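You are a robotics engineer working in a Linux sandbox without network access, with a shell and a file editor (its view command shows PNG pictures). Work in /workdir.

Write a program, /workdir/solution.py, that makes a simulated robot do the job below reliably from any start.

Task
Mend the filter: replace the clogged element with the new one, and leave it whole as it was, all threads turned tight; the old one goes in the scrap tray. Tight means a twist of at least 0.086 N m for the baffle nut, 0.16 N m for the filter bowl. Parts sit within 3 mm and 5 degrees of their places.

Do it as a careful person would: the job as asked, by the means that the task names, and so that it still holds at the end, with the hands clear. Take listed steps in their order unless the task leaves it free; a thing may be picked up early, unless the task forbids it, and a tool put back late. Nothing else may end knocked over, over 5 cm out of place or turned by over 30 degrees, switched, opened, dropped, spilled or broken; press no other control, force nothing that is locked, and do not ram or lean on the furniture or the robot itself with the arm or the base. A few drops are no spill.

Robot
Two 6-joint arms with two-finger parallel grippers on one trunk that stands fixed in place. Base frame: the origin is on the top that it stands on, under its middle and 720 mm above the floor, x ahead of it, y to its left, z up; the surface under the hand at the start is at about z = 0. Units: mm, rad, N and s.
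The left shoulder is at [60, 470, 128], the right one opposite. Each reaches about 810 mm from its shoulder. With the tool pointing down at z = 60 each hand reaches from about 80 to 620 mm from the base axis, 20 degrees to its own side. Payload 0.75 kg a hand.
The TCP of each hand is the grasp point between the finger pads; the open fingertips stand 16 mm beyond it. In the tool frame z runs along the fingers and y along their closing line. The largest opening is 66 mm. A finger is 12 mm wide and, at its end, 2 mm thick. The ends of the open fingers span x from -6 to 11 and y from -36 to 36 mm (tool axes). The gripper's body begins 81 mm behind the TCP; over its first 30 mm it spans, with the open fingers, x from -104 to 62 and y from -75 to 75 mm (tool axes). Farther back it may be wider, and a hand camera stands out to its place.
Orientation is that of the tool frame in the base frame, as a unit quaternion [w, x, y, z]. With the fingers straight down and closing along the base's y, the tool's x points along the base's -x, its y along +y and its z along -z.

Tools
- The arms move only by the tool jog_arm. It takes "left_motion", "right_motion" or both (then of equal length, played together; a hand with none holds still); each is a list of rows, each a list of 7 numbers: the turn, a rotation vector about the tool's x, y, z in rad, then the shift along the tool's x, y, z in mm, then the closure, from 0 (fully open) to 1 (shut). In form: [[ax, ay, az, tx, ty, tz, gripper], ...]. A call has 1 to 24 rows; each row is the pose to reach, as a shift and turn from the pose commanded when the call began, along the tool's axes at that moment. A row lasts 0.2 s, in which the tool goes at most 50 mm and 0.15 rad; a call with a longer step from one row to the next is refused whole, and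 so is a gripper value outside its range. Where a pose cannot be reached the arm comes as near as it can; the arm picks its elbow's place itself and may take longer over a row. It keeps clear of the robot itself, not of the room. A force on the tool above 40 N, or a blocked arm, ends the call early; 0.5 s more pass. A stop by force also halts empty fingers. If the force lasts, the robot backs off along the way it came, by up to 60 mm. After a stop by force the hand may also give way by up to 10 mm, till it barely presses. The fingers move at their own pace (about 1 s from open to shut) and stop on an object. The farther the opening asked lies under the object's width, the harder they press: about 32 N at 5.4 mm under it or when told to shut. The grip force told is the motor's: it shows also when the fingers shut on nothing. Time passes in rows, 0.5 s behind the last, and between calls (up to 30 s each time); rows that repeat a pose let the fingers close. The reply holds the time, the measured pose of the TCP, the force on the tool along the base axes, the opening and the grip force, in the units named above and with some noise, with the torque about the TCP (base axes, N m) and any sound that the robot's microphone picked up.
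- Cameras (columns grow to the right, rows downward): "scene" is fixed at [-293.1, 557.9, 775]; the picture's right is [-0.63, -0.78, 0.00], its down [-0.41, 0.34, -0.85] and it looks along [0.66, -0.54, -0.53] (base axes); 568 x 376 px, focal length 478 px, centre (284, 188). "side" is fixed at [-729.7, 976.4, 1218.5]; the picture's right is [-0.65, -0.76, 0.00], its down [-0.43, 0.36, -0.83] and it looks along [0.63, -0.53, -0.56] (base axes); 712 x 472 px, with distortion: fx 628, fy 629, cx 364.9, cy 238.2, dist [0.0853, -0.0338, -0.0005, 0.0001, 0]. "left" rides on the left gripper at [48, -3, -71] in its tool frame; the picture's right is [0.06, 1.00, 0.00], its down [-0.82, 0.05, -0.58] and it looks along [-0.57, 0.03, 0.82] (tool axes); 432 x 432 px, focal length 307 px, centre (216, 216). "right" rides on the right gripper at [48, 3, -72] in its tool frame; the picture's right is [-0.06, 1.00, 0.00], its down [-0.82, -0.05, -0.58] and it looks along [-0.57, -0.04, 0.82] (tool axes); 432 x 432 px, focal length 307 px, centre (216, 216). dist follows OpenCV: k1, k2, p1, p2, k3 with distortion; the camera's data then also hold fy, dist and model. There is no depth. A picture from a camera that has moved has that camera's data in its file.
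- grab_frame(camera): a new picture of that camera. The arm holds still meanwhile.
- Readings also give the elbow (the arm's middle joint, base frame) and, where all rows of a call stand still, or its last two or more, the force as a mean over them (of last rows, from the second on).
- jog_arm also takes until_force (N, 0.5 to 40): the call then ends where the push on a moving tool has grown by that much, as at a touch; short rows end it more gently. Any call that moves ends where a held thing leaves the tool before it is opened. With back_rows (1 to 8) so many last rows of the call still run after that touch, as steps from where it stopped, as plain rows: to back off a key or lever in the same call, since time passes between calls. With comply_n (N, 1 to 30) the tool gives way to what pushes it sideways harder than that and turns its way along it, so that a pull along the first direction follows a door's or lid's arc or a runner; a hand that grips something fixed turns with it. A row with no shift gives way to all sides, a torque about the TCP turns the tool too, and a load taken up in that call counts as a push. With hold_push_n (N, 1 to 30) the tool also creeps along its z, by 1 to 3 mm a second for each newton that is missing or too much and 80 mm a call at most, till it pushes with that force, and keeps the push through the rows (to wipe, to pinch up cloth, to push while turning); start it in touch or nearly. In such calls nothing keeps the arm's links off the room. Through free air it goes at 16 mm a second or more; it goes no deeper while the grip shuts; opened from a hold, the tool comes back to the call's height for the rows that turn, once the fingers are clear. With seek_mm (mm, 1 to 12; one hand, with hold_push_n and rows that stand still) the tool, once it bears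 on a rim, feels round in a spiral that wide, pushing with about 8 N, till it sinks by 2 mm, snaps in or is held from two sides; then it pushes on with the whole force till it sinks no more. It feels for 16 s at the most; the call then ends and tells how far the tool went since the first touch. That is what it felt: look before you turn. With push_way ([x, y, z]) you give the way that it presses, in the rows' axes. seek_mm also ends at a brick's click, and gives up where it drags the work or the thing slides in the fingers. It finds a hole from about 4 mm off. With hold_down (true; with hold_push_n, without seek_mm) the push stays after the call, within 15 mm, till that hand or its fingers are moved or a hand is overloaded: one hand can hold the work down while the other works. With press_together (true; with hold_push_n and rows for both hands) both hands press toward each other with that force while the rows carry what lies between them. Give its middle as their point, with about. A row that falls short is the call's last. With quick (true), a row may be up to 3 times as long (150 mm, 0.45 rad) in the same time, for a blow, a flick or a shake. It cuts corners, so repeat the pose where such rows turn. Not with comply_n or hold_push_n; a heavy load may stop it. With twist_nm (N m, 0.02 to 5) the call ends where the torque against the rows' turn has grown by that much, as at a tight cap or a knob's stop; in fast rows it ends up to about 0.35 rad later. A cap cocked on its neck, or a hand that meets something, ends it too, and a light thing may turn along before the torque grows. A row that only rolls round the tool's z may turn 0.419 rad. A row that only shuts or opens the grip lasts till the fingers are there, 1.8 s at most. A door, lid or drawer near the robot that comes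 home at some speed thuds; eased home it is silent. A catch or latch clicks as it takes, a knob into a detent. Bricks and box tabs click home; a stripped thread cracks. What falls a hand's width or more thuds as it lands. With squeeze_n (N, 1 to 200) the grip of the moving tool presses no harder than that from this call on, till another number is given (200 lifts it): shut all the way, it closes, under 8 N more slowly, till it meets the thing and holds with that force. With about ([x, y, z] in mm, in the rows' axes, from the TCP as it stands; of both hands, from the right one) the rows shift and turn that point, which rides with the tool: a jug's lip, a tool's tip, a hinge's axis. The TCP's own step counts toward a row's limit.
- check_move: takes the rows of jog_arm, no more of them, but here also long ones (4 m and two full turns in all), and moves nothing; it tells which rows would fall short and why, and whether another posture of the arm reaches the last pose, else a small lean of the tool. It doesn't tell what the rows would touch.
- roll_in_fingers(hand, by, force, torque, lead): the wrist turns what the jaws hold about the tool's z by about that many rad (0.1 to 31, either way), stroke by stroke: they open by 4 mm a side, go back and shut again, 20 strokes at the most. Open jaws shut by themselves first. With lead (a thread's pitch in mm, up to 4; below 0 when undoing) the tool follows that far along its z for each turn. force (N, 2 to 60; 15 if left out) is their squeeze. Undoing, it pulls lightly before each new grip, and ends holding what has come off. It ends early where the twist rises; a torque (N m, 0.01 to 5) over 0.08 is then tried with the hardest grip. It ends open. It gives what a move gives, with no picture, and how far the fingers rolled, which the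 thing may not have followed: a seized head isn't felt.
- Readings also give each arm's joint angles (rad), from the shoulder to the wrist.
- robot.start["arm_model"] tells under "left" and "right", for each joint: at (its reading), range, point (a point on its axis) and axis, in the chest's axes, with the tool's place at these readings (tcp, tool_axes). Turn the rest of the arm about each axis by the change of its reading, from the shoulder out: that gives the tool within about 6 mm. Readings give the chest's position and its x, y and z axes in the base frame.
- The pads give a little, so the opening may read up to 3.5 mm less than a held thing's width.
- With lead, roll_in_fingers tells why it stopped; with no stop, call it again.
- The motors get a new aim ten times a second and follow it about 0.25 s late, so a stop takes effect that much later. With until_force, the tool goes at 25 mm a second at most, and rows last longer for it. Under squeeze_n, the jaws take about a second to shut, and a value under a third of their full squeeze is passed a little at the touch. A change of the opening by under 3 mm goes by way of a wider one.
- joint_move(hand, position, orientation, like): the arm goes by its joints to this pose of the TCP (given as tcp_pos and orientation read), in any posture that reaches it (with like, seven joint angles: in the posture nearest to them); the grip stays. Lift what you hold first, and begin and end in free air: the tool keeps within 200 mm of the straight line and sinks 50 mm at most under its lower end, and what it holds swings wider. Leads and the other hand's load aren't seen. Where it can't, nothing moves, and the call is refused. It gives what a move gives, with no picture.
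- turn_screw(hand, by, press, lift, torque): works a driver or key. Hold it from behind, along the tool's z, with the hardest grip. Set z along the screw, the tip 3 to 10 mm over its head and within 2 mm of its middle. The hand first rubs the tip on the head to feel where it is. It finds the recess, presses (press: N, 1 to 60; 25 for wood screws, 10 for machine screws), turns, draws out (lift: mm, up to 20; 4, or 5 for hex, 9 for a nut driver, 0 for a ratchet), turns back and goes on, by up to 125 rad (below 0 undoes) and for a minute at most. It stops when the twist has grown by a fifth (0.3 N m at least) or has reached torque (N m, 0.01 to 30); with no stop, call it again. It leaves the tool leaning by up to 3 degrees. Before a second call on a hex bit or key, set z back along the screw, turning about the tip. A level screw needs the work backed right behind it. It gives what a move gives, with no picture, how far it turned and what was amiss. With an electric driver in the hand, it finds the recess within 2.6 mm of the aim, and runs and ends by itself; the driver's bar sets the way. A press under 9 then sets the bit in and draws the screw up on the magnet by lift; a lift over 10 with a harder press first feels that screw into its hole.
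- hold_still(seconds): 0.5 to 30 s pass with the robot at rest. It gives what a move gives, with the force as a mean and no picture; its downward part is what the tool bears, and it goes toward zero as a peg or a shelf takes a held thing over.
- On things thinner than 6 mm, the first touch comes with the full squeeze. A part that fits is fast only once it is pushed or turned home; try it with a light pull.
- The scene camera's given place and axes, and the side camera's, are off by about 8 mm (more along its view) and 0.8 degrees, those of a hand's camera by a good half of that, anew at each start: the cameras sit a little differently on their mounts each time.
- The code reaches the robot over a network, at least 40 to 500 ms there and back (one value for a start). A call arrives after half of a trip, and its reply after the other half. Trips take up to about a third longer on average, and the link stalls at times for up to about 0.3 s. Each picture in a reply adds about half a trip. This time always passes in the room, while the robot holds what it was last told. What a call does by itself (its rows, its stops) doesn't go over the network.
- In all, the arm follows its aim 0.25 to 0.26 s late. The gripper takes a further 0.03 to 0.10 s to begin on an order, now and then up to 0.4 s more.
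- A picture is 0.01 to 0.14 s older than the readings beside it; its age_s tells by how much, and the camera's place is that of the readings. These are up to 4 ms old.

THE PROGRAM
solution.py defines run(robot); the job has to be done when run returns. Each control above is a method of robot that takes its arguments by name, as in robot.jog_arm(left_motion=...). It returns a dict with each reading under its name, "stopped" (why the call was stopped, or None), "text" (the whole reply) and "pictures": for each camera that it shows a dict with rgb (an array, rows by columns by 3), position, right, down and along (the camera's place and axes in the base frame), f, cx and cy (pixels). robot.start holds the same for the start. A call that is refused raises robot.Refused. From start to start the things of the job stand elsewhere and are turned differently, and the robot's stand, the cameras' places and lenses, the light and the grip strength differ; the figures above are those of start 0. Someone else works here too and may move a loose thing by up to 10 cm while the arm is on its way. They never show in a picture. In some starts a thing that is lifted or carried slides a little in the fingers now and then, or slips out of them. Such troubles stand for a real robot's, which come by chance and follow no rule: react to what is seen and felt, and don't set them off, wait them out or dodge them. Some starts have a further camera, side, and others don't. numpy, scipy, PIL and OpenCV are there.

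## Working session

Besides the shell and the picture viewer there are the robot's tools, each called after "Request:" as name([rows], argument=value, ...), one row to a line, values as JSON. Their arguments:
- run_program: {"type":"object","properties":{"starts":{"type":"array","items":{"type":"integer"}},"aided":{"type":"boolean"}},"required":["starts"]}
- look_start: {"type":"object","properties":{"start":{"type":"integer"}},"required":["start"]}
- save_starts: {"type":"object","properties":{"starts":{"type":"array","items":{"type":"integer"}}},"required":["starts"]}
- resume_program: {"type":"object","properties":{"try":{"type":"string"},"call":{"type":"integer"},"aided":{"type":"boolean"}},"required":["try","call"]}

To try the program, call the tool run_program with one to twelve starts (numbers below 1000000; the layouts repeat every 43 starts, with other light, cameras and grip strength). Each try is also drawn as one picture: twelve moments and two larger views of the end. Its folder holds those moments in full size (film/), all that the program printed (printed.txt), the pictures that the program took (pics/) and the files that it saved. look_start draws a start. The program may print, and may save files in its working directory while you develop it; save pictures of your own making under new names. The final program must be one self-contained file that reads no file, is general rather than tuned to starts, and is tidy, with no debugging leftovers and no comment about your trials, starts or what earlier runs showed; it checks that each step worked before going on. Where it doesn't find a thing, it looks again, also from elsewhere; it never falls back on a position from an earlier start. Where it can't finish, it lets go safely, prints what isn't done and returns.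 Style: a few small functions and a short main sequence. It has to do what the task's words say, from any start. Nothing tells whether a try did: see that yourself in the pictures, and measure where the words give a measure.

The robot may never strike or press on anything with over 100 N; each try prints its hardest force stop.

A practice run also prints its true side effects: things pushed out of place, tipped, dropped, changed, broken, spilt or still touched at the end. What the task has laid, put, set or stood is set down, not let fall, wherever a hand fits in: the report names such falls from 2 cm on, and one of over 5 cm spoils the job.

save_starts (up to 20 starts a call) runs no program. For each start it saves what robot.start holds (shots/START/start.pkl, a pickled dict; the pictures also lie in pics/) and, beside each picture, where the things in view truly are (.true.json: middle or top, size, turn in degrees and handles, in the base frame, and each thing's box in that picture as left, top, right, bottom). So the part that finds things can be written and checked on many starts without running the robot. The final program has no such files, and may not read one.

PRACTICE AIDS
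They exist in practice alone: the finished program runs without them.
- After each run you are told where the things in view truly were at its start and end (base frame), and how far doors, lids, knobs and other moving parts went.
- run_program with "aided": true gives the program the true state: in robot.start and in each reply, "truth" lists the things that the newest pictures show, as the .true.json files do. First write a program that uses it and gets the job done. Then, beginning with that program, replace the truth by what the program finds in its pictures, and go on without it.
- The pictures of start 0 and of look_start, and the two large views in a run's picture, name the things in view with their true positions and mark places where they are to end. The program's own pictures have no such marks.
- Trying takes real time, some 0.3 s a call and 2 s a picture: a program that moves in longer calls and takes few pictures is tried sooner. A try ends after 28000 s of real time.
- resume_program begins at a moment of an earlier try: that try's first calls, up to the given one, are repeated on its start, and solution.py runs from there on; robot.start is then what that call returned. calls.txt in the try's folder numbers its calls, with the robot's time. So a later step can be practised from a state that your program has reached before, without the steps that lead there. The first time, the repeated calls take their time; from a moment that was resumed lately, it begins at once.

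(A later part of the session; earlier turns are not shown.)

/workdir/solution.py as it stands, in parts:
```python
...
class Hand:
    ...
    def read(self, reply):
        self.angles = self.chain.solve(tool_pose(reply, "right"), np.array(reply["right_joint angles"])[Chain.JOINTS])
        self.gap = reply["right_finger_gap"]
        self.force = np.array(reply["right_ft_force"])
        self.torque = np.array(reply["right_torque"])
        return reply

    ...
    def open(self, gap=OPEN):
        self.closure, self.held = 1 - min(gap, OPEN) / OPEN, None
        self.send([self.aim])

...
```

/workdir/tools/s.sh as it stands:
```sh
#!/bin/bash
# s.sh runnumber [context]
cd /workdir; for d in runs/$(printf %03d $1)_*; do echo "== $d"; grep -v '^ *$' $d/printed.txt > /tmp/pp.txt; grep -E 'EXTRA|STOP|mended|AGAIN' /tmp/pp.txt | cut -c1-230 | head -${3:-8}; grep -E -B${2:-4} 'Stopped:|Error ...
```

```bash
cd /workdir && tools/s.sh 42 2>&1 | tail -60; sed -n 330,760p solution.py
```

```text
== runs/042_start68
The filter is mended.
== runs/042_start69
The filter is mended.
== runs/042_start70
The filter is mended.
== runs/042_start71
The filter is mended.
== runs/042_start72
The filter is mended.
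== runs/042_start73
The filter is mended.
== runs/042_start74
The filter is mended.
== runs/042_start75
The filter is mended.
== runs/042_start76
The filter is mended.
== runs/042_start77
The filter is mended.
== runs/042_start78
The filter is mended.
== runs/042_start79
The filter is mended.
    start = robot.start
    goal = np.add(start["arm_model"]["left"]["point"][0], start["chest position"]) * LEVEL + (280, 0, 320)
    shift = carry(inverse(tool_pose(start, "left")), goal)
    if norm(shift) > 100:
        reply = robot.jog_arm(left_motion=np.outer(np.arange(1, 21) / 20, (0, 0, 0, *shift, 0)).tolist())
        if norm(reply["left_tcp_pos"] - goal) > 100:
            raise Trouble("the left hand could not be taken out of the way")


class Hand:
    """The right arm, moved in true coordinates: its joints' offsets and their slack are made up for."""

    def __init__(self, robot):
        start = robot.start
        self.robot = robot
        self.chain = Chain(start["arm_model"]["right"], np.array(start["chest position"]))
        self.shoulder = self.chain.points[0] * LEVEL
        self.offsets = np.zeros(6)
        self.read(start)
        self.aim = self.angles.copy()
        self.slack = np.zeros((2, 6))
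        self.closure = 0.0
        self.held = None    # the pose of the held part in the tool frame
        self.mount = inverse(self.pose()) @ View(start["pictures"]["right"]).pose

    def read(self, reply):
        self.angles = self.chain.solve(tool_pose(reply, "right"), np.array(reply["right_joint angles"])[Chain.JOINTS])
        self.gap = reply["right_finger_gap"]
        self.force = np.array(reply["right_ft_force"])
        self.torque = np.array(reply["right_torque"])
        return reply

    def pose(self):
        return self.chain.pose(self.angles + self.offsets)

    def look(self):
        self.send([self.aim] * 2)
        return HandView(self.robot.grab_frame(camera="right")["pictures"]["right"], self)

    def jog(self, rows, aim, **options):
        """Plays rows that end at this joint aim; tells whether a rise in the twist ended them early."""
        try:
            reply = self.read(self.robot.jog_arm(right_motion=[[*map(float, row), self.closure] for row in rows], **options))
        except self.robot.Refused as refusal:
            raise Trouble(str(refusal)) from refusal
        self.aim = self.angles + ROLL * self.twist() / ROLL_STIFFNESS if reply["stopped"] else aim
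        if "out of reach" in reply["text"] and not reply["stopped"]:
            self.aim = self.angles + self.slack.mean(0)
            raise Trouble("a place is out of the arm's reach")
        if reply["stopped"] and "torque" not in reply["stopped"]:
            raise Trouble(reply["stopped"])
        return bool(reply["stopped"])

    def twist(self):
        """The torque that the tool puts on what it holds, in the direction that tightens."""
        return -self.torque @ self.pose()[:3, 2]

    def send(self, aims):
        """Plays one row for each of these joint aims."""
        start = inverse(self.chain.pose(self.aim))
        moves = [start @ self.chain.pose(aim) for aim in aims]
        self.jog([np.r_[rotvec(move), move[:3, 3]] for move in moves], aims[-1])

    def move(self, goal, pace=30.0, free=True):
        """One straight move toward a pose, pace mm a row; in free air it notes how far each joint trailed."""
        here, target = self.pose(), self.angles_for(goal)
        if target is None:
            raise Trouble("a place is out of the arm's reach")
        spin = target[5] - self.angles[5]
        shift, turn = goal[:3, 3] - here[:3, 3], rotvec(inverse(here) @ goal @ frame(turn=-spin * UP))
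        count = int(max(norm(shift) / pace, norm(turn + spin * UP) / 0.1)) + 1
        path = [self.angles]
        for share in np.arange(1, count + 1) / count:
            pose = frame(shift * share) @ here @ frame(turn=turn * share) @ frame(turn=spin * share * UP)
            path.append(self.chain.solve(pose, path[-1] + self.offsets) - self.offsets)
        lead, aims = self.aim - self.angles, []
        for step, angles in zip(np.diff(path, axis=0), path[1:]):
            side, driven = (step > 0).astype(int), abs(step) * count > SMALLEST_STEP
            lead = np.where(driven, self.slack[side, range(6)], np.clip(lead, *np.sort(self.slack, 0)))
            aims.append(angles + lead)
        aims = [(self.aim + aims[0]) / 2, *aims, aims[-1]]
        for first in range(0, len(aims), 24):
            self.send(aims[first:first + 24])
        if free:
            self.slack[side[driven], driven] += 0.4 * np.clip(self.aim - self.angles - lead, -0.03, 0.03)[driven]
            self.slack = np.clip(self.slack, -MOST_SLACK, MOST_SLACK)

    def angles_for(self, goal):
        """The joint readings for a pose, or None if the arm can't take it with its wrist bent down."""
        guess = self.angles + self.offsets
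        guess[5] += yaw_of(self.pose()) - yaw_of(goal)
        angles = self.chain.solve(goal, guess) - self.offsets
        angles[5] = wrapped(angles[5])
        reached = np.allclose(self.chain.pose(angles + self.offsets), goal, atol=0.01)
        return angles if reached and angles[4] > 0.1 and all((angles > self.chain.low) & (angles < self.chain.high)) else None

    def outward(self, place, wrist=0.0):
        """The heading of the hand over a place, with the wrist's roll at the given reading."""
        x, y, _ = place - self.shoulder
        return np.arctan2(y, x) - wrist - self.offsets[5]

    def over(self, place, wrist=0.0):
        """The tool pointing down at a place, leaning out about its closing line as far as its reach calls for."""
        lean = max(apart(place, self.shoulder) - 505, 0) / 240 / max(np.cos(wrist), 0.01)
        return downward(place, self.outward(place, wrist)) @ frame(turn=(0, -min(lean, MOST_LEAN), 0))

    def holding(self, foot, yaw):
        """The tool's pose that stands the held part upright with its foot at this place."""
        return frame(foot, yaw * UP) @ inverse(self.held)

    def settle(self, goal, within, level, tip=np.zeros(3)):
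        """Moves till a point of the tool is where goal has it: within so many mm sideways, and level in height."""
        slack = self.slack.copy()
        for ease in np.linspace(1, 2, 12):
            off = carry(self.pose(), tip) - carry(goal, tip)
            lean = norm((self.pose() - goal)[:3, 2])
            if max(norm(off[:2]) / within, abs(off[2]) / level, lean / 0.025) < ease:
                return
            self.move(goal, 8)
        self.slack = slack

    def roll(self, by, rate=0.3, sink=0.0, **options):
        """Rolls the tool about its axis, rate rad a row, advancing by sink mm; tells whether it stiffened."""
        count = int(abs(by) / rate) + 1
        for first in range(0, count, 24):
            rows = np.outer(np.arange(1, min(24, count - first) + 1) / count, (0, 0, by, 0, 0, sink))
            end = self.chain.pose(self.aim) @ frame(rows[-1, 3:], rows[-1, :3])
            if self.jog(rows, self.chain.solve(end, self.aim + ROLL * rows[-1, 2]), **options):
                return True
        return False

    def relax(self):
        """Takes all push out of the arm, but leaves the twist."""
        self.send([np.where(ROLL, self.aim, self.angles + self.slack.mean(0))])

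    def open(self, gap=OPEN):
        self.closure, self.held = 1 - min(gap, OPEN) / OPEN, None
        self.send([self.aim])

    def shut(self):
        self.closure = 1.0
        self.send([self.aim])


def see_fingers(hand, views):
    """Corrects the camera's mount by the fingers' outline; gives a function for any mount's misfit to it."""
    fingers = copy(views[0])
    fingers.pose, fingers.hidden = hand.mount, 0 * fingers.hidden
    image = np.mean([view.grey for view in views], 0)
    tool, matches, share = fit_pose(fingers, finger_edges, np.eye(4), [6] * 3 + [0.01] * 3, image, (40, 30, 16, 8, 4, 2))
    if share < 0.6:
        raise Trouble("the fingers were not made out in the hand's pictures")
    hand.mount = inverse(tool) @ hand.mount
    return partial(misfit, fingers, matches)


def calibrate(hand, sights, fingers):
    """Fits the joints' offsets, the camera's mount and the stand's pose to sights of the stand and the fingers."""
    seen = sights[0][0].pose @ sights[0][1]
    stand, mount = frame(seen[:3, 3] * LEVEL, rotvec(seen) * UP), hand.mount
    spread = np.r_[0.02, 0.025, 0.025, 0.08, 0.05, 0.1, [5] * 3, [0.02] * 3, 80, 80, 0.3, 0.2]

    def unpack(x):
        x = x * spread
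        return x[:6], frame(x[6:9], x[9:12]) @ mount, stand @ frame(x[12:15], x[15] * UP)

    def residuals(x):
        offsets, camera, place = unpack(x)
        parts = [x, robust(fingers(camera), 0.5)]
        for view, sight in sights:
            error = inverse(place) @ hand.chain.pose(view.angles + offsets) @ camera @ sight
            off = np.r_[(carry(error, 90 * UP) - 90 * UP) / (0.15, 0.15, 0.3), rotvec(error) / 0.0015]
            parts.append(3 * robust(off, 3 * max(1, norm(sight[:3, 3]) / 290) ** 2))
        return np.concatenate(parts)

    result = least_squares(residuals, np.r_[hand.offsets / spread[:6], np.zeros(10)])
    hand.offsets, hand.mount, stand = unpack(result.x)
    return stand


def sight(view, guess, doubt):
    """The stand's pose in the camera's frame, or None if it isn't seen well within doubt rad of the guess."""
    if guess is None or not view.shows(carry(guess, SCREWS)).any():
        return None
    spread = np.r_[3, 3, 6, [doubt / 4] * 3]
    fits = [fit_pose(view, stand_edges, guess, spread, view.grey, (6, 4, 2, 2), search) for search in (False, True)]
    for pose, matches, share in sorted(fits, key=lambda fit: -fit[2]):
        if share > 0.75 and len(matches[0]) > 100 and norm(rotvec(inverse(guess) @ pose)) < doubt:
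            return inverse(view.pose) @ pose
    return None


def survey(hand, near):
    """Pictures of the stand from all sides, and the sights of it in them."""
    views, sights = [], []
    for yaw, back, height in ((0.6, 50, 230), (-0.5, 35, 185), (0.3, 45, 185), (1.1, 30, 185),
                              (1.9, 45, 185), (2.7, 35, 185), (1.2, 70, 200)):
        hand.move(downward(near - back * heading(yaw) + height * UP, yaw))
        views.append(view := hand.look())
        if (seen := sight(view, spot_stand(view, near), 0.3)) is not None:
            sights.append((view, seen))
            near = carry(view.pose @ seen, 40 * UP) * LEVEL
    return views, sights


# ---------------------------------------------------------------- the parts

@dataclass(frozen=True)
class Thing:
    name: str
    radius: float
    height: float


@dataclass(frozen=True)
class Part(Thing):
    drums: tuple        # radius, bottom and top of each section whose outline shows
    bore: tuple         # radius and height of the hole in its top
    shade: object       # a function of red, green and blue that is high on it
    mark: tuple         # height, inner and outer radius of the ring to search for
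    lying: float        # its tilt when it has fallen over
    width: float        # between the fingers
    hold: float         # height of the TCP over its foot
    seat: float         # height of its foot on the filter when it is home
    lip: float          # ... where it first meets the neck or stem that guides it
    mouth: float        # ... where it rests before it is turned
    pitch: float = 0.0
    twist: float = 0.0  # N m at which it counts as tight


TRAY_FLOOR = 4.0
TRAY = Thing("scrap tray", 75, 20)
BOWL = Part("filter bowl", 29, 93, drums=((29.15, 0, 18), (6.05, 82.6, 86.6), (3.6, 86.6, 93.1)), bore=(),
            shade=lambda r, g, b: np.minimum(250 * abs(b - r) / (b + r + 10), 90), mark=(10, 22, 30), lying=1.6,
            width=53, hold=50, seat=42, lip=53, mouth=46, pitch=2.0, twist=0.16)
NUT = Part("baffle nut", 19, 16, drums=((19, 0, 3.3), (13.5, 3.3, 16.3)), bore=(3.2, 16.3),
           shade=lambda r, g, b: -(r + g + b) / 3, mark=(5, 0, 19), lying=np.pi,
           width=26.5, hold=22.5, seat=93.6, lip=103, mouth=100, pitch=1.0, twist=0.086)
NEW = Part("new element", 16, 40, drums=((16.2, 0, 39.6),), bore=(4.3, 38.4),
           shade=lambda r, g, b: (r + g + b) / 3, mark=(40, 5, 16), lying=np.pi / 2,
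           width=31, hold=25, seat=53.6, lip=103, mouth=53.6)
OLD = replace(NEW, name="clogged element", bore=(), shade=lambda r, g, b: 300 * (g - b) / (g + b + 20), mark=(35, 0, 17))


def outline(part, eye):
    """The edges of a part as seen from eye, in the part's own frame."""
    facing, away = np.arctan2(eye[1], eye[0]), norm(eye[:2])
    inside = 0 if part is NEW else -1
    edges = []
    for radius, bottom, top in part.drums:
        half, count = np.arccos(min(radius / away, 1)), int(4 + 0.4 * radius)
        drum = [line(radius * out + bottom * UP, radius * out + top * UP, int((top - bottom) / 5) + 1, inside * out)
                for out in heading(facing + half * np.array([-1, 1])) if half]
        for height, face_seen in ((bottom, eye[2] < bottom), (top, eye[2] > top)):
            if face_seen:
                drum.append(arc(height * UP, radius, 3 * count, inside, facing + np.pi, 2 * (np.pi - half)))
                drum.append(arc(height * UP, radius, count if half and part.bore else 0, 0, facing, 2 * half))
            elif half:
                drum.append(arc(height * UP, radius, 2 * count, inside, facing, 2 * half))
        drum = np.vstack(drum)
        rays = eye + (drum[:, :3] - eye) * (1 + np.arange(-95, 95)[:, None, None] / norm(eye))
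        for other, low, high in set(part.drums) - {(radius, bottom, top)}:
            clear = ((norm(rays[..., :2], axis=2) > other + 0.3) | (rays[..., 2] < low - 0.3) | (rays[..., 2] > high + 0.3)).all(0)
            drum, rays = drum[clear], rays[:, clear]
        edges.append(drum)
    if part.bore and abs(eye[2]) > 0.4 * away:
        edges.append(arc(part.bore[1] * (eye[2] > 0) * UP, part.bore[0], 24, inside or 1))
    return np.vstack(edges)


def upright(pose):
    return pose[2, 2] > 0.9


def grounded(part, pose):
    """The pose, raised or lowered till the part touches the table."""
    lowest = min(carry(pose, end * UP)[2] - radius * norm(pose[:2, 2]) for radius, *ends in part.drums for end in ends)
    return frame(-lowest * UP) @ pose


def balanced(view):
    """Red, green and blue with the colour cast and the light's strength taken out."""
    tints = view.rgb / (view.grey[..., None] + 1)
    cast = np.median(tints[np.ptp(tints, axis=2) <= max(0.4, np.percentile(np.ptp(tints, axis=2), 10))], 0)
    return np.moveaxis(view.rgb * 130 / np.percentile(view.grey, 60) / cast, 2, 0)


TABLE = (np.array([280.0, -180.0, 0.0]), 340)   # middle and half width of the part of the table that is searched


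def level_grid(centre, half, step, height):
    steps = np.arange(-half, half + step / 2, step)
    return np.dstack(np.meshgrid(centre[0] + steps, centre[1] + steps, [height], indexing="ij"))


def candidates(view, part, mark, near, half):
    """Places within half mm of near with this mark in the part's shade over them, the likeliest first."""
    height, inner, outer = mark
    plane = level_grid(near, half + 40, 1.5, near[2] + height)
    shade = part.shade(*balanced(view))
    plan = np.where(view.shows(plane), sample(shade, view.pixels(plane), 0), np.median(shade[view.hidden == 0])).astype(np.float32)
    size = int(outer / 1.5) + 4
    radii = 1.5 * np.hypot(*np.mgrid[-size:size + 1, -size:size + 1])
    ring = ((radii >= inner) & (radii <= outer)).astype(np.float32)
    likeness = np.pad(cv2.matchTemplate(plan, ring, cv2.TM_CCOEFF_NORMED), size)
    contrast = np.pad(cv2.matchTemplate(plan, ring, cv2.TM_CCOEFF), size) / (ring.var() * ring.size)
    peaks = (likeness == ndimage.maximum_filter(likeness, 15)) & (likeness > 0.5) & (contrast > 12)
    return plane[peaks][np.argsort(-likeness[peaks])[:4]] - height * UP


STANDING = (4, 4, 1.5, 0.004, 0.004, 1e-4)
LYING = (2, 4, 4, 0.2, 0.03, 1e-4)
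ON_FILTER = (0.4, 0.4, 4, 0.01, 0.01, 1e-4)
GRIPPED = (1.5, 0.4, 0.3, 0.004, 0.004, 1e-4)
ASKEW = (3, 3, 4, 0.06, 0.06, 1e-4)


def fit_part(view, part, guesses, least, spread=None):
    """The part's best pose near any of the guesses, or None if less than this share of its outline is borne out."""
    image, best = part.shade(*balanced(view)), (0, None)
    for guess in guesses:
        pivot = (part.hold - 10 if upright(guess) else part.drums[0][2] / 2) * UP
        loose = spread or (STANDING if abs(guess[2, 2]) > 0.9 else LYING)
        pose, matches, share = fit_pose(view, lambda eye: outline(part, eye + pivot) - np.r_[pivot, np.zeros(6)],
                                        guess @ frame(pivot), np.array(loose), image, search=True)
        pose = pose @ frame(-pivot)
        score = len(matches[0]) / len(outline(part, carry(inverse(pose), view.pose[:3, 3])))
        if share > least and score > best[0]:
            best = (score, pose)
    return best[1]


def spot_standing(part, view, near, half):
    """Poses within half mm of near in which a picture shows the part standing."""
    for place in candidates(view, part, part.mark, near, half):
        if (pose := fit_part(view, part, [frame(place)], 0.7)) is not None:
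            yield pose


def spot_fallen(part, view, near, half):
    """Poses within half mm of near in which a picture shows the part, standing or lying in any way."""
    standing = candidates(view, part, part.mark, near, half)
    radius, _, length = part.drums[0]
    for place in candidates(view, part, (radius, 0, 18), near, half):
        guesses = [frame(foot) for foot in standing if norm(foot - place) < 50]
        guesses += [grounded(part, frame(place, yaw * UP) @ frame(turn=(0, part.lying, 0)) @ frame(-length / 2 * UP))
                    for yaw in np.arange(0, 6 * np.sin(part.lying) + 0.3, 0.63)]
        if (pose := fit_part(view, part, guesses, 0.7)) is not None:
            yield pose
    yield from spot_standing(part, view, near, half)


def patch(view, mask, near, half, height, radius):
    """The middle, on the table, of the largest patch of a mask at this height, and the share of a disc it fills."""
    plane = level_grid(near, half + radius, 3, height)
    marked = sample(mask, view.pixels(plane), 0) * view.shows(plane)
    peak = plane.reshape(-1, 3)[ndimage.gaussian_filter(marked, radius / 5).argmax()]
    marked *= norm(plane - peak, axis=2) < 1.6 * radius
    return np.tensordot(marked, plane, 2) / max(marked.sum(), 1) * (1, 1, 0), 9 * marked.sum() / (np.pi * radius ** 2)


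def spot_tray(view, near, half):
    """The pose of the red scrap tray, if the picture shows it."""
    red, green, blue = balanced(view)
    middle, share = patch(view, (red > 1.7 * green + 8) & (green < 1.5 * blue + 8), near, half, 10, 70)
    return [frame(middle)] if share > 0.25 else []


def spot_collar(view, near, half):
    """Where the filter stands, by its bowl's blue collar, or None."""
    red, green, blue = balanced(view)
    middle, share = patch(view, (blue > 1.7 * red + 15) & (blue > 1.3 * green + 8), near, half, 50, 30)
    return middle if share > 0.1 else None


def bare(view, grid):
    """Which of these places on the table the picture shows empty."""
    colours = balanced(view)
    grey = colours.mean(0)
    plain = (ndimage.gaussian_gradient_magnitude(grey, 1.5) < 3) & (np.ptp(colours, axis=0) < 14) & (abs(grey - 115) < 45)
    return (sample(plain, view.pixels(grid), 0) > 0.5) & view.shows(grid)


def clutter(views, grid):
    """Which of these places on the table are taken, and which were not seen."""
    seen = sum(view.shows(grid) for view in views)
    return ndimage.binary_opening(sum(bare(view, grid) for view in views) < 0.4 * seen), ~ndimage.binary_erosion(seen)


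# ---------------------------------------------------------------- finding things

CLEAR = 128.0   # height at which a carried part's foot passes over everything
STROKE = 2.85   # the wrist rolls from minus this to plus this
MOST_SWING = 0.45
TWIST_DOUBT = 0.06
TRUNK = np.zeros(3)
GRID = level_grid(*TABLE, 5, 0)
GRIPPER = np.array([(x, y, z) for x, z in ((-104, -115), (-104, -81), (-60, -81), (30, -55), (70, -55)) for y in (-25, 0, 25)])


@dataclass
class Bench:
    """The hand, and where the things of the job were last seen."""
    hand: Hand
    stand: np.ndarray
    views: list
    taken: np.ndarray
    unseen: np.ndarray
    places: dict
    fallen: set

    def posts(self):
        """The known things, as upright cylinders: foot, radius and height."""
        return [(TRUNK, 52, 55), (TRUNK, 35, 500), (self.stand, 72, 9), (self.stand, 46, 53), (self.stand, 16, 112),
                *((pose[:3, 3], thing.radius, thing.height) for thing, pose in self.places.items())]

    def elbow_room(self):
        """How far each place on the grid is from any large thing that is not part of the job."""
        known = np.any([apart(GRID, foot) < 1.25 * radius for foot, radius, _ in self.posts()], 0)
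        blobs, _ = ndimage.label(self.taken & ~known)
        return distance_from((blobs > 0) & (np.bincount(blobs.ravel())[blobs] > 200))


def distance_from(mask):
    return 5 * ndimage.distance_transform_edt(~mask)


def on_grid(values, points):
    return sample(values, np.atleast_2d(points - GRID[0, 0])[:, 1::-1] / 5, np.inf)
```

```bash
cd /workdir && sed -n 760,1223p solution.py
```

```text
def travel(hand, goal, height):
    """Up, across at this height or above, and down to a pose."""
    here = hand.pose()
    if norm((goal - here)[:2, 3]) > 10:
        if here[2, 3] < height - 5:
            hand.move(frame((height - here[2, 3]) * UP) @ here, 15)
        if goal[2, 3] < height - 5:
            hand.move(frame((height - goal[2, 3]) * UP) @ goal)
    hand.move(goal)


def look_at(hand, place, height=160, back=30, wrist=0.0):
    goal = hand.over(place, wrist) @ frame((back, 0, -height))
    travel(hand, frame((height - goal[2, 3]) * UP) @ goal, 160)
    return hand.look()


def look_around(hand, place):
    """Pictures of a place's surroundings, from several sides."""
    reach = apart(place, hand.shoulder)
    for wrist in (0, 0.6, -0.6) if reach > 400 else (-1.3, 1.3, 2.8):
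        yield look_at(hand, place, 200, 70, wrist)


def sweep(hand):
    """Pictures of all the table within the arm's reach."""
    for reach, bearings in ((220, (0.1, 1.1)), (410, (1.2, 0.7, 0.2)), (560, (0.85, 1.1, 1.35))):
        for bearing in bearings:
            yield look_at(hand, hand.shoulder + reach * heading(bearing), 250)


def find_stand(hand):
    pictures = hand.robot.start["pictures"]
    for view in chain((View(pictures[name]) for name in ("scene", "side") if name in pictures), sweep(hand)):
        near = spot_collar(view, *TABLE)
        if near is not None:
            views, sights = survey(hand, near)
            if len(sights) >= 3:
                return views, sights
    raise Trouble("the filter was not found")


def set_up(hand):
    """Finds the filter, calibrates the arm on it and looks over the table."""
    park_left(hand.robot)
    views, sights = find_stand(hand)
    fingers = see_fingers(hand, views)
    stand = calibrate(hand, sights, fingers)
    views = [*sweep(hand), *views]
    for doubt in (0.1, 0.04, 0.015):
        sights = [(view, seen) for view in views[::-1] if (seen := sight(view.follow(hand), stand, doubt)) is not None]
        if len(sights) < 3:
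            raise Trouble("the arm could not be calibrated on the stand")
        stand = calibrate(hand, sights, fingers)
    views = [view.follow(hand) for view in views]
    bench = Bench(hand, stand[:3, 3], views, *clutter(views, GRID), {}, set())
    for thing in (TRAY, NEW):
        find(bench, thing)
    return bench


def confirm(bench, spot, pose):
    """Looks at where a thing seems to be; gives the pose in which it is then seen, or None."""
    for _ in range(3):
        place = pose[:3, 3] * LEVEL
        view = look_at(bench.hand, place, 160 if on_grid(bench.elbow_room(), place) > 10 else 260)
        pose = next(iter(spot(view, place, 130)), None)
        if pose is None or apart(pose[:3, 3], place) < 25:
            return pose
    return None


def find(bench, thing):
    """A thing's pose: where it was before, near there, or else anywhere in reach."""
    spot = spot_tray if thing is TRAY else partial(spot_fallen if thing in bench.fallen else spot_standing, thing)
    known = [bench.places[thing]] if thing in bench.places else []
    views = chain(look_around(bench.hand, known[0][:3, 3] * LEVEL) if known else bench.views, sweep(bench.hand))
    for hint in chain(known, (pose for view in views for pose in spot(view, view.point(view.centre * (1, 0.7), 0), 280))):
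        if thing in bench.fallen and not 10 < on_grid(bench.elbow_room(), hint[:3, 3]) < np.inf:
            continue
        if (pose := confirm(bench, spot, hint)) is not None:
            bench.places[thing] = pose
            return pose
    raise Trouble(f"the {thing.name} was not found")


def free_spot(bench, room=1):
    """A bare place on the table near the stand, with so many times the upright hand's room around it."""
    reach = apart(GRID, bench.hand.shoulder)
    margins = [distance_from(bench.taken) - 45, distance_from(bench.unseen) - 20, bench.elbow_room() - 125 * room,
               reach - 170 - 30 * room, 535 - 30 * room - reach, GRID[..., 0] - 30]
    margins += [apart(GRID, foot) - radius - room * min(30 + height, 110) for foot, radius, height in bench.posts()]
    score = np.minimum(np.min(margins, 0), 35) - 0.05 * apart(GRID, bench.stand)
    return GRID.reshape(-1, 3)[score.argmax()]


def roomy_wrist(bench, part, tool_at, wrists=np.linspace(-STROKE, STROKE, 39)):
    """The wrist's roll for which the tool's pose at a part keeps the open hand clearest of all else."""
    room = bench.elbow_room()
    whole = np.vstack([GRIPPER, *(finger_points(part.width + 24, side, 97) for side in (-1, 1))])
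    posts = [post for post in [*bench.posts(), (bench.hand.shoulder, 70, 220)] if apart(post[0], tool_at(0)[:3, 3]) > 25]

    def gaps(body):
        to_posts = [np.maximum(apart(body, foot) - radius, body[:, 2] - height) for foot, radius, height in posts]
        return np.min([on_grid(room, body), *to_posts], 1)

    def crowding(wrist):
        tool = tool_at(wrist)
        if bench.hand.angles_for(tool) is None:
            return np.inf
        awkward = 5 * abs(wrist + (STROKE if part.pitch else 0)) + (norm(tool[:2, 2]) / 0.35) ** 10
        return np.sum(np.maximum(20 - gaps(carry(tool, whole)), 0) ** 2) + awkward

    best = min(wrists, key=crowding)
    if gaps(carry(tool_at(best), GRIPPER)).min() < 0:
        raise Trouble(f"there is no room for the hand at the {part.name}")
    return best


# ---------------------------------------------------------------- handling

def in_hand(hand, part):
    """Looks at the held part, which may have slid or swung; gives the height of its foot."""
    if abs(hand.gap - part.width) > 4:
        raise Trouble(f"the {part.name} is not in the hand")
    view = hand.look()
    spread = (max(0.4, 0.012 * part.height), 0.4, 6, 0.0006 * part.height, 0.0006 * part.height, 1e-4)
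    pose = fit_part(view, part, [view.tool @ hand.held], 0.55, spread)
    if pose is None:
        swung = [view.tool @ frame(10 * UP, (0, swing, 0)) @ frame((slide * part.height - 10) * UP) @ hand.held
                 for swing in np.linspace(-0.6, 0.6, 9) for slide in (0, 0.1, 0.2, 0.3, 0.4)]
        pose = fit_part(view, part, swung, 0.45, spread)
    if pose is None:
        raise Trouble(f"the {part.name} was not made out in the hand")
    hand.held = inverse(view.tool) @ pose
    return pose[2, 3]


def lower(hand, goal, step):
    """Lowers the tool toward a pose, and a little past it, till it bears on something."""
    lags = [0.0]
    for height in np.arange(hand.pose()[2, 3] - goal[2, 3] - step, -8 - step, -step):
        hand.move(frame(height * UP) @ goal, free=False)
        lags.append(hand.pose()[2, 3] - goal[2, 3] - height)
        lag = lags[-1] - np.clip(np.median(lags), 0, 2.5)
        if lag > 5.5 or hand.force[2] > (8 if lag > 2.5 else 24):
            break


def lift(hand, by, pace=10):
    hand.move(frame(by * UP) @ hand.pose(), pace, free=False)


def release(hand, part):
    hand.relax()
    hand.open(part.width + 20)
    hand.move(hand.pose() @ frame((part.hold - part.height - 30) * UP), 10)
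    hand.open()


def reach_for(hand, part, pose, tool_at):
    """Grips a part on the table, after a look from close by; gives its pose, or None if it has been moved."""
    above = tool_at(pose) @ frame((part.hold - part.height - 35) * UP)
    hand.open(part.width + 24)
    travel(hand, above, 160)
    hand.settle(above, 1.5, 3)
    if (pose := fit_part(hand.look(), part, [pose], 0.5)) is not None:
        hand.settle(tool_at(pose), 0.8, 1.2)
        hand.shut()
        hand.held = inverse(hand.pose()) @ pose
        hand.held[1, 3] = 0
    return pose


def stand_up(bench, part):
    """Stands a lying part up by leaning the hand; first it must be laid across the arm, with room around it."""
    hand, pose = bench.hand, bench.places.pop(part)
    spot, middle = free_spot(bench, 2), carry(pose, part.height / 2 * UP)
    bench.places[part] = frame(middle * LEVEL)
    if pose[2, 2] < -0.9:
        raise Trouble(f"the {part.name} lies upside down")
    across = hand.outward(middle) - np.arctan2(pose[1, 2], pose[0, 2])
    ready = apart(middle, spot) < 50 and abs(np.cos(across)) < 0.45
    by_tray = apart(middle, bench.places[TRAY][:3, 3]) < TRAY.radius + 45

    def tool_at(pose, wrist):
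        place = np.maximum(carry(pose, part.height / 2 * UP) + 8 * by_tray * UP, (-np.inf, -np.inf, 21))
        return hand.over(place) @ frame(turn=wrist * UP) @ frame(turn=(0, 0.66 * ready, 0))

    wrist = roomy_wrist(bench, part, partial(tool_at, pose), wrapped(across + np.array([0] if ready else [0, np.pi])))
    if reach_for(hand, part, pose, partial(tool_at, wrist=wrist)) is None:
        return
    if hand.gap < 10:
        raise Trouble(f"the fallen {part.name} could not be gripped")
    tool = hand.over(spot, np.copysign(np.pi / 2, wrist)) @ frame(turn=(0, -0.78 * ready, 0))
    goal = grounded(part, tool @ hand.held) @ inverse(hand.held)
    lift(hand, 40)
    travel(hand, frame(40 * UP) @ goal, 0 if ready else CLEAR + 50)
    hand.settle(frame(12 * UP) @ goal, 3, 3)
    lower(hand, goal, 2)
    bench.places[part] = goal @ hand.held
    release(hand, part)


def pick(bench, part):
    """Takes a part from the table, standing it up first if it has fallen over."""
    hand = bench.hand

    def tool_at(pose, wrist):
        return hand.over(carry(pose, part.hold * UP), wrist)

    for _ in range(8):
        pose = find(bench, part)
        if not upright(pose):
            stand_up(bench, part)
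            continue
        wrist = roomy_wrist(bench, part, partial(tool_at, pose))
        pose = frame(pose[:3, 3], hand.outward(pose[:3, 3], wrist) * UP)
        if reach_for(hand, part, pose, partial(tool_at, wrist=wrist)) is not None:
            break
    if hand.held is None or abs(hand.gap - part.width) > 4:
        raise Trouble(f"the {part.name} could not be gripped")
    if (pose := fit_part(hand.look(), part, [hand.pose() @ hand.held], 0.4, GRIPPED)) is not None:
        hand.held = inverse(hand.pose()) @ pose
    del bench.places[part]
    lift(hand, 20, 6)


def set_down(bench, part, place):
    hand = bench.hand

    def tool_at(wrist):
        return hand.holding(place, hand.outward(place, wrist))

    wrist = roomy_wrist(bench, part, tool_at)
    travel(hand, frame((20 + 0.2 * part.height) * UP) @ tool_at(wrist), CLEAR + hand.held[2, 3])
    with suppress(Trouble):
        in_hand(hand, part)
    hand.settle(frame(11 * UP) @ tool_at(wrist), 2, 3)
    lower(hand, tool_at(wrist), 2)
    if in_hand(hand, part) > place[2] + 6:
        raise Trouble(f"something is in the way of the {part.name}")
    release(hand, part)
    bench.places[part] = frame(place)


def offer(bench, part, wrist):
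    """Lowers the held part onto the filter till it rests there."""
    hand, yaw = bench.hand, bench.hand.outward(bench.stand, wrist)
    above = hand.holding(bench.stand + (CLEAR + 0.2 * part.height - 6) * UP, yaw)
    travel(hand, above, above[2, 3])
    for attempt in range(10):
        aim = bench.stand + 0.6 * np.sqrt(attempt) * heading(2.4 * attempt)
        foot = in_hand(hand, part)
        if norm(hand.held[:2, 2]) > MOST_SWING:
            raise Trouble(f"the {part.name} hangs askew in the hand")
        hand.settle(hand.holding(aim + foot * UP, yaw), 1.5, 4, hand.held[:3, 3])
        hand.settle(hand.holding(aim + (part.lip + 8) * UP, yaw), 0.9, 2.5, hand.held[:3, 3])
        in_hand(hand, part)
        lower(hand, hand.holding(aim + part.mouth * UP, yaw), 1.5 if part.pitch else 2.5)
        if in_hand(hand, part) < part.mouth + min(0.7 * (part.lip - part.mouth), 4.5):
            return
        hand.move(hand.holding(aim + (part.lip + 10) * UP, yaw), 6, free=False)
    raise Trouble(f"the {part.name} would not go onto the filter")


def on_filter(bench, part):
    """Looks at the filter from close above; gives the part's pose on the stand, or None if it isn't there."""
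    hand = bench.hand
    above = downward(bench.stand + max(part.mouth + part.height + 30, 140) * UP, hand.outward(bench.stand, 0))
    travel(hand, above, 170)
    hand.settle(above, 1.5, 3)
    view = hand.look()
    guesses = [frame(bench.stand + foot * UP) for foot in np.arange(part.seat, part.lip + 12, 7)]
    pose = fit_part(view, part, guesses[:1], 0.5, ON_FILTER)
    if pose is None:
        pose = fit_part(view, part, guesses, 0.6, ASKEW)
    return None if pose is None else frame(-bench.stand) @ pose


def grip(bench, part, foot, wrist):
    """Grips, or grips anew, a part that sits on the filter with its foot at this height."""
    hand = bench.hand
    goal = downward(bench.stand + (foot + part.hold) * UP, hand.outward(bench.stand, wrist))
    for shift in (0, 2, -2):
        hand.relax()
        hand.open(part.width + 18)
        hand.roll(wrist - hand.aim[5])
        hand.settle(frame(shift * UP) @ goal, 0.9, 1.5)
        hand.shut()
        if abs(hand.gap - part.width) < 3:
            hand.held = inverse(downward(part.hold * UP, 0))
            return
    raise Trouble(f"the {part.name} could not be gripped on the filter")


def comes_along(hand):
    """Pulls lightly; tells whether the gripped part rose with the hand."""
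    start = hand.pose()
    for height in (4, 7, 10, 13):
        hand.move(frame(height * UP) @ start, 3, free=False)
        rise, pull = hand.pose()[2, 3] - start[2, 3], -hand.force[2]
        if rise > (4 if pull < 12 else 7):
            return True
        if height - rise > (2.5 if pull > 17 else 7):
            break
    return False


def take_off(bench, part):
    """Takes a part off the filter, turning it off its thread if it has one."""
    hand, rise = bench.hand, part.pitch * STROKE / np.pi
    pose = on_filter(bench, part)
    foot = part.seat if pose is None or pose[2, 3] < part.seat + 2 else pose[2, 3]
    loose = max(foot, part.mouth)
    for _ in range(12):
        grip(bench, part, min(foot, loose), STROKE if part.pitch else 0)
        if part.pitch:
            hand.roll(-2 * STROKE, sink=-rise)
        foot += rise
        if foot > part.mouth - 0.2 and comes_along(hand):
            hand.move(downward(bench.stand + (CLEAR + part.hold) * UP, yaw_of(hand.pose())), 10, free=False)
            in_hand(hand, part)
            return
    raise Trouble(f"the {part.name} did not come off")


def tighten(hand, torque):
    """Twists on in small steps toward a torque; gives the torque reached."""
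    twists = [0, 0]
    while np.median(twists[-3:]) < torque and len(twists) < 30 and hand.aim[5] < STROKE + 0.15:
        hand.roll(0.012)
        twists.append(hand.twist())
    return np.median(twists[-3:])


def stroke(hand, part):
    """Turns the gripped part down its thread as far as the wrist goes; tells whether it stiffened on the way."""
    return hand.roll(STROKE - hand.aim[5], 0.08, part.pitch * STROKE / np.pi, twist_nm=1.2 * part.twist)


def start_thread(bench, part):
    """Sets the held part on its thread and gives it a first turn; begins anew where it jams or doesn't catch."""
    hand = bench.hand
    for _ in range(5):
        offer(bench, part, -STROKE)
        if norm(hand.held[:2, 2]) > 0.06 or norm(hand.held[:3, 3] - part.hold * UP) > 4:
            grip(bench, part, part.mouth, -STROKE)
            lower(hand, hand.pose(), 1.5)
        jammed = stroke(hand, part)
        if jammed:
            hand.roll(-STROKE - 0.15 - hand.aim[5])
        if not comes_along(hand):
            return
    raise Trouble(f"the thread of the {part.name} did not catch")


def screw_on(bench, part):
    hand, sink = bench.hand, part.pitch * STROKE / np.pi
    start_thread(bench, part)
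    drag = [0.05]
    for foot in np.arange(part.mouth - sink, part.seat - 5 * sink, -sink):
        grip(bench, part, max(foot, part.seat), -STROKE)
        friction = min(np.median(drag), 0.15)
        if not stroke(hand, part):
            drag.append(hand.twist())
        elif tighten(hand, friction + 2 * part.twist) > friction + part.twist + TWIST_DOUBT:
            release(hand, part)
            return check_home(bench, part)
    raise Trouble(f"the {part.name} did not come tight")


def slide_on(bench, part):
    offer(bench, part, 0)
    release(bench.hand, part)
    check_home(bench, part)


def check_home(bench, part):
    pose = on_filter(bench, part)
    if pose is None or norm(pose[:3, 3] - part.seat * UP) > 2.8:
        raise Trouble(f"the {part.name} is not home")


def put_aside(bench, part):
    set_down(bench, part, free_spot(bench))


def in_tray(bench, part):
    return apart(carry(find(bench, part), part.height / 2 * UP), find(bench, TRAY)[:3, 3]) < 65


def scrap(bench, part):
    set_down(bench, part, carry(bench.places[TRAY], TRAY_FLOOR * UP))
    if not in_tray(bench, part):
        raise Trouble(f"the {part.name} is not in the tray")


# ---------------------------------------------------------------- the job

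def let_go(bench, part):
    """Frees the hand after a mishap; a part that it still carries is first set down."""
    hand = bench.hand
    bench.fallen.add(part)
    bench.places.setdefault(part, frame(hand.pose()[:3, 3] * LEVEL))
    if hand.held is not None and hand.gap > 10:
        foot = (hand.pose() @ hand.held)[:3, 3]
        if foot[2] > (part.lip if apart(foot, bench.stand) < 15 else 12):
            with suppress(Trouble):
                return put_aside(bench, part)
    with suppress(Trouble):
        release(hand, part)


def left_on_filter(bench, part):
    """Whether a part that got out of hand is both seen and felt on the filter."""
    if (pose := on_filter(bench, part)) is None:
        return False
    with suppress(Trouble):
        grip(bench, part, max(pose[2, 3], part.seat), 0)
    felt = bench.hand.held is not None
    release(bench.hand, part)
    return felt


def transfer(bench, part, put):
    """Takes a part from wherever it is and puts it in its place; after a mishap it looks for it and begins anew."""
    for tries_left in reversed(range(5)):
        try:
            if part in bench.fallen and left_on_filter(bench, part):
                del bench.places[part]
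            if part is OLD and part in bench.places and in_tray(bench, part):
                return
            (pick if part in bench.places else take_off)(bench, part)
            put(bench, part)
            return
        except Trouble as trouble:
            let_go(bench, part)
            if not tries_left:
                raise


STEPS = ((BOWL, put_aside, "take the bowl off"),
         (NUT, put_aside, "take the baffle nut off"),
         (OLD, scrap, "put the clogged element in the scrap tray"),
         (NEW, slide_on, "fit the new element"),
         (NUT, screw_on, "screw the baffle nut tight"),
         (BOWL, screw_on, "screw the bowl tight"))


def run(robot):
    hand, steps = Hand(robot), list(STEPS)
    try:
        bench = set_up(hand)
        while steps:
            transfer(bench, *steps[0][:2])
            steps.pop(0)
        print("The filter is mended.")
    except Trouble as trouble:
        print(f"Stopped: {trouble}. Not done: {', '.join(step[2] for step in steps)}.")
    with suppress(Trouble):
        hand.open()
        lift(hand, 40)
```

```bash
cd /workdir && cat tools/final.sh && head -5 src/a_geom.py && grep -n "as trouble" -A2 src/e_skills.py tools/full.py; grep -n "jammed" src/e_skills.py
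```

```text
#!/bin/bash
cd /workdir; python3 - <<'P'
import glob,re,ast
s='\n'.join(open(f).read().rstrip('\n')+'\n' for f in sorted(glob.glob('src/[a-z]_*.py')))
s=''.join(l for l in s.splitlines(True) if not l.rstrip().endswith('#D'))
s=re.sub(r'\n{4,}','\n\n\n',s)
open('solution.py','w').write(s)
t=ast.parse(s)
names=[n.id for n in ast.walk(t) if isinstance(n,ast.Name) and isinstance(n.ctx,ast.Load)]+[n.attr for n in ast.walk(t) if isinstance(n,ast.Attribute)]
defs=[n.name for n in ast.walk(t) if isinstance(n,(ast.FunctionDef,ast.ClassDef))]+[(a.asname or a.name) for n in t.body if isinstance(n,(ast.Import,ast.ImportFrom)) for a in n.names]+[n.id for n in ast.walk(t) if isinstance(n,ast.Name) and isinstance(n.ctx,ast.Store)]
print('unused',sorted({d for d in defs if d not in names}),'lines',s.count('\n'),'longest',max(map(len,s.split('\n'))))
import builtins
args=[a.arg for n in ast.walk(t) if isinstance(n,ast.arguments) for a in n.args+n.kwonlyargs+[x for x in (n.vararg,n.kwarg) if x]]+[n.name for n in ast.walk(t) if isinstance(n,ast.ExceptHandler)]
print('undefined',{n.id for n in ast.walk(t) if isinstance(n,ast.Name) and n.id not in defs+args and not hasattr(builtins,n.id)})
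P
python3 -c "import solution"; grep -n 'print(' solution.py
from contextlib import suppress
from copy import copy
from dataclasses import dataclass, replace
from functools import partial
from itertools import chain, permutations
src/e_skills.py:496:        except Trouble as trouble:
src/e_skills.py-497-            print('AGAIN', bench.hand.robot.n, trouble) #D
src/e_skills.py-498-            let_go(bench, part)
--
src/e_skills.py:519:    except Trouble as trouble:
src/e_skills.py-520-        print(f"Stopped: {trouble}. Not done: {', '.join(step[2] for step in steps)}.")
src/e_skills.py-521-    with suppress(Trouble):
407:        jammed = stroke(hand, part)
409:        if jammed:
```

```bash
cd /workdir && sed -n 400,413p src/e_skills.py && python3 - <<'P'
p='src/a_geom.py'
s=open(p).read()
s='''"""Mends the filter with the right arm.

The arm and its camera are calibrated on the filter's stand. Then the bowl, the baffle nut and the clogged element come
off, and the new element, the nut and the bowl go on. Each step is checked by sight or by feel, and begun anew if it failed.
"""
'''+s
open(p,'w').write(s)
p='src/e_skills.py'
s=open(p).read()
s=s.replace("""        except Trouble as trouble:
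            print('AGAIN', bench.hand.robot.n, trouble) #D
""","""        except Trouble as trouble:
            print('AGAIN', bench.hand.robot.n, trouble) #D
            print(f"Mishap with the {part.name}: {trouble}.")
""")
open(p,'w').write(s)
P
tools/final.sh; cp solution.py /tmp/solution_v2.py; diff /tmp/solution_v1.py solution.py
```

```text
    """Sets the held part on its thread and gives it a first turn; begins anew where it jams or doesn't catch."""
    hand = bench.hand
    for _ in range(5):
        offer(bench, part, -STROKE)
        if norm(hand.held[:2, 2]) > 0.06 or norm(hand.held[:3, 3] - part.hold * UP) > 4:
            grip(bench, part, part.mouth, -STROKE)
            lower(hand, hand.pose(), 1.5)
        jammed = stroke(hand, part)
        state('first stroke', hand, bench.stand) #D
        if jammed:
            hand.roll(-STROKE - 0.15 - hand.aim[5])
        if not comes_along(hand):
            return
    raise Trouble(f"the thread of the {part.name} did not catch")
unused ['_', 'run'] lines 1229 longest 131
undefined set()
1203:            print(f"Mishap with the {part.name}: {trouble}.")
1224:        print("The filter is mended.")
1226:        print(f"Stopped: {trouble}. Not done: {', '.join(step[2] for step in steps)}.")
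0a1,5
> """Mends the filter with the right arm.
> 
> The arm and its camera are calibrated on the filter's stand. Then the bowl, the baffle nut and the clogged element come
> off, and the new element, the nut and the bowl go on. Each step is checked by sight or by feel, and begun anew if it failed.
> """
1197a1203
>             print(f"Mishap with the {part.name}: {trouble}.")
```

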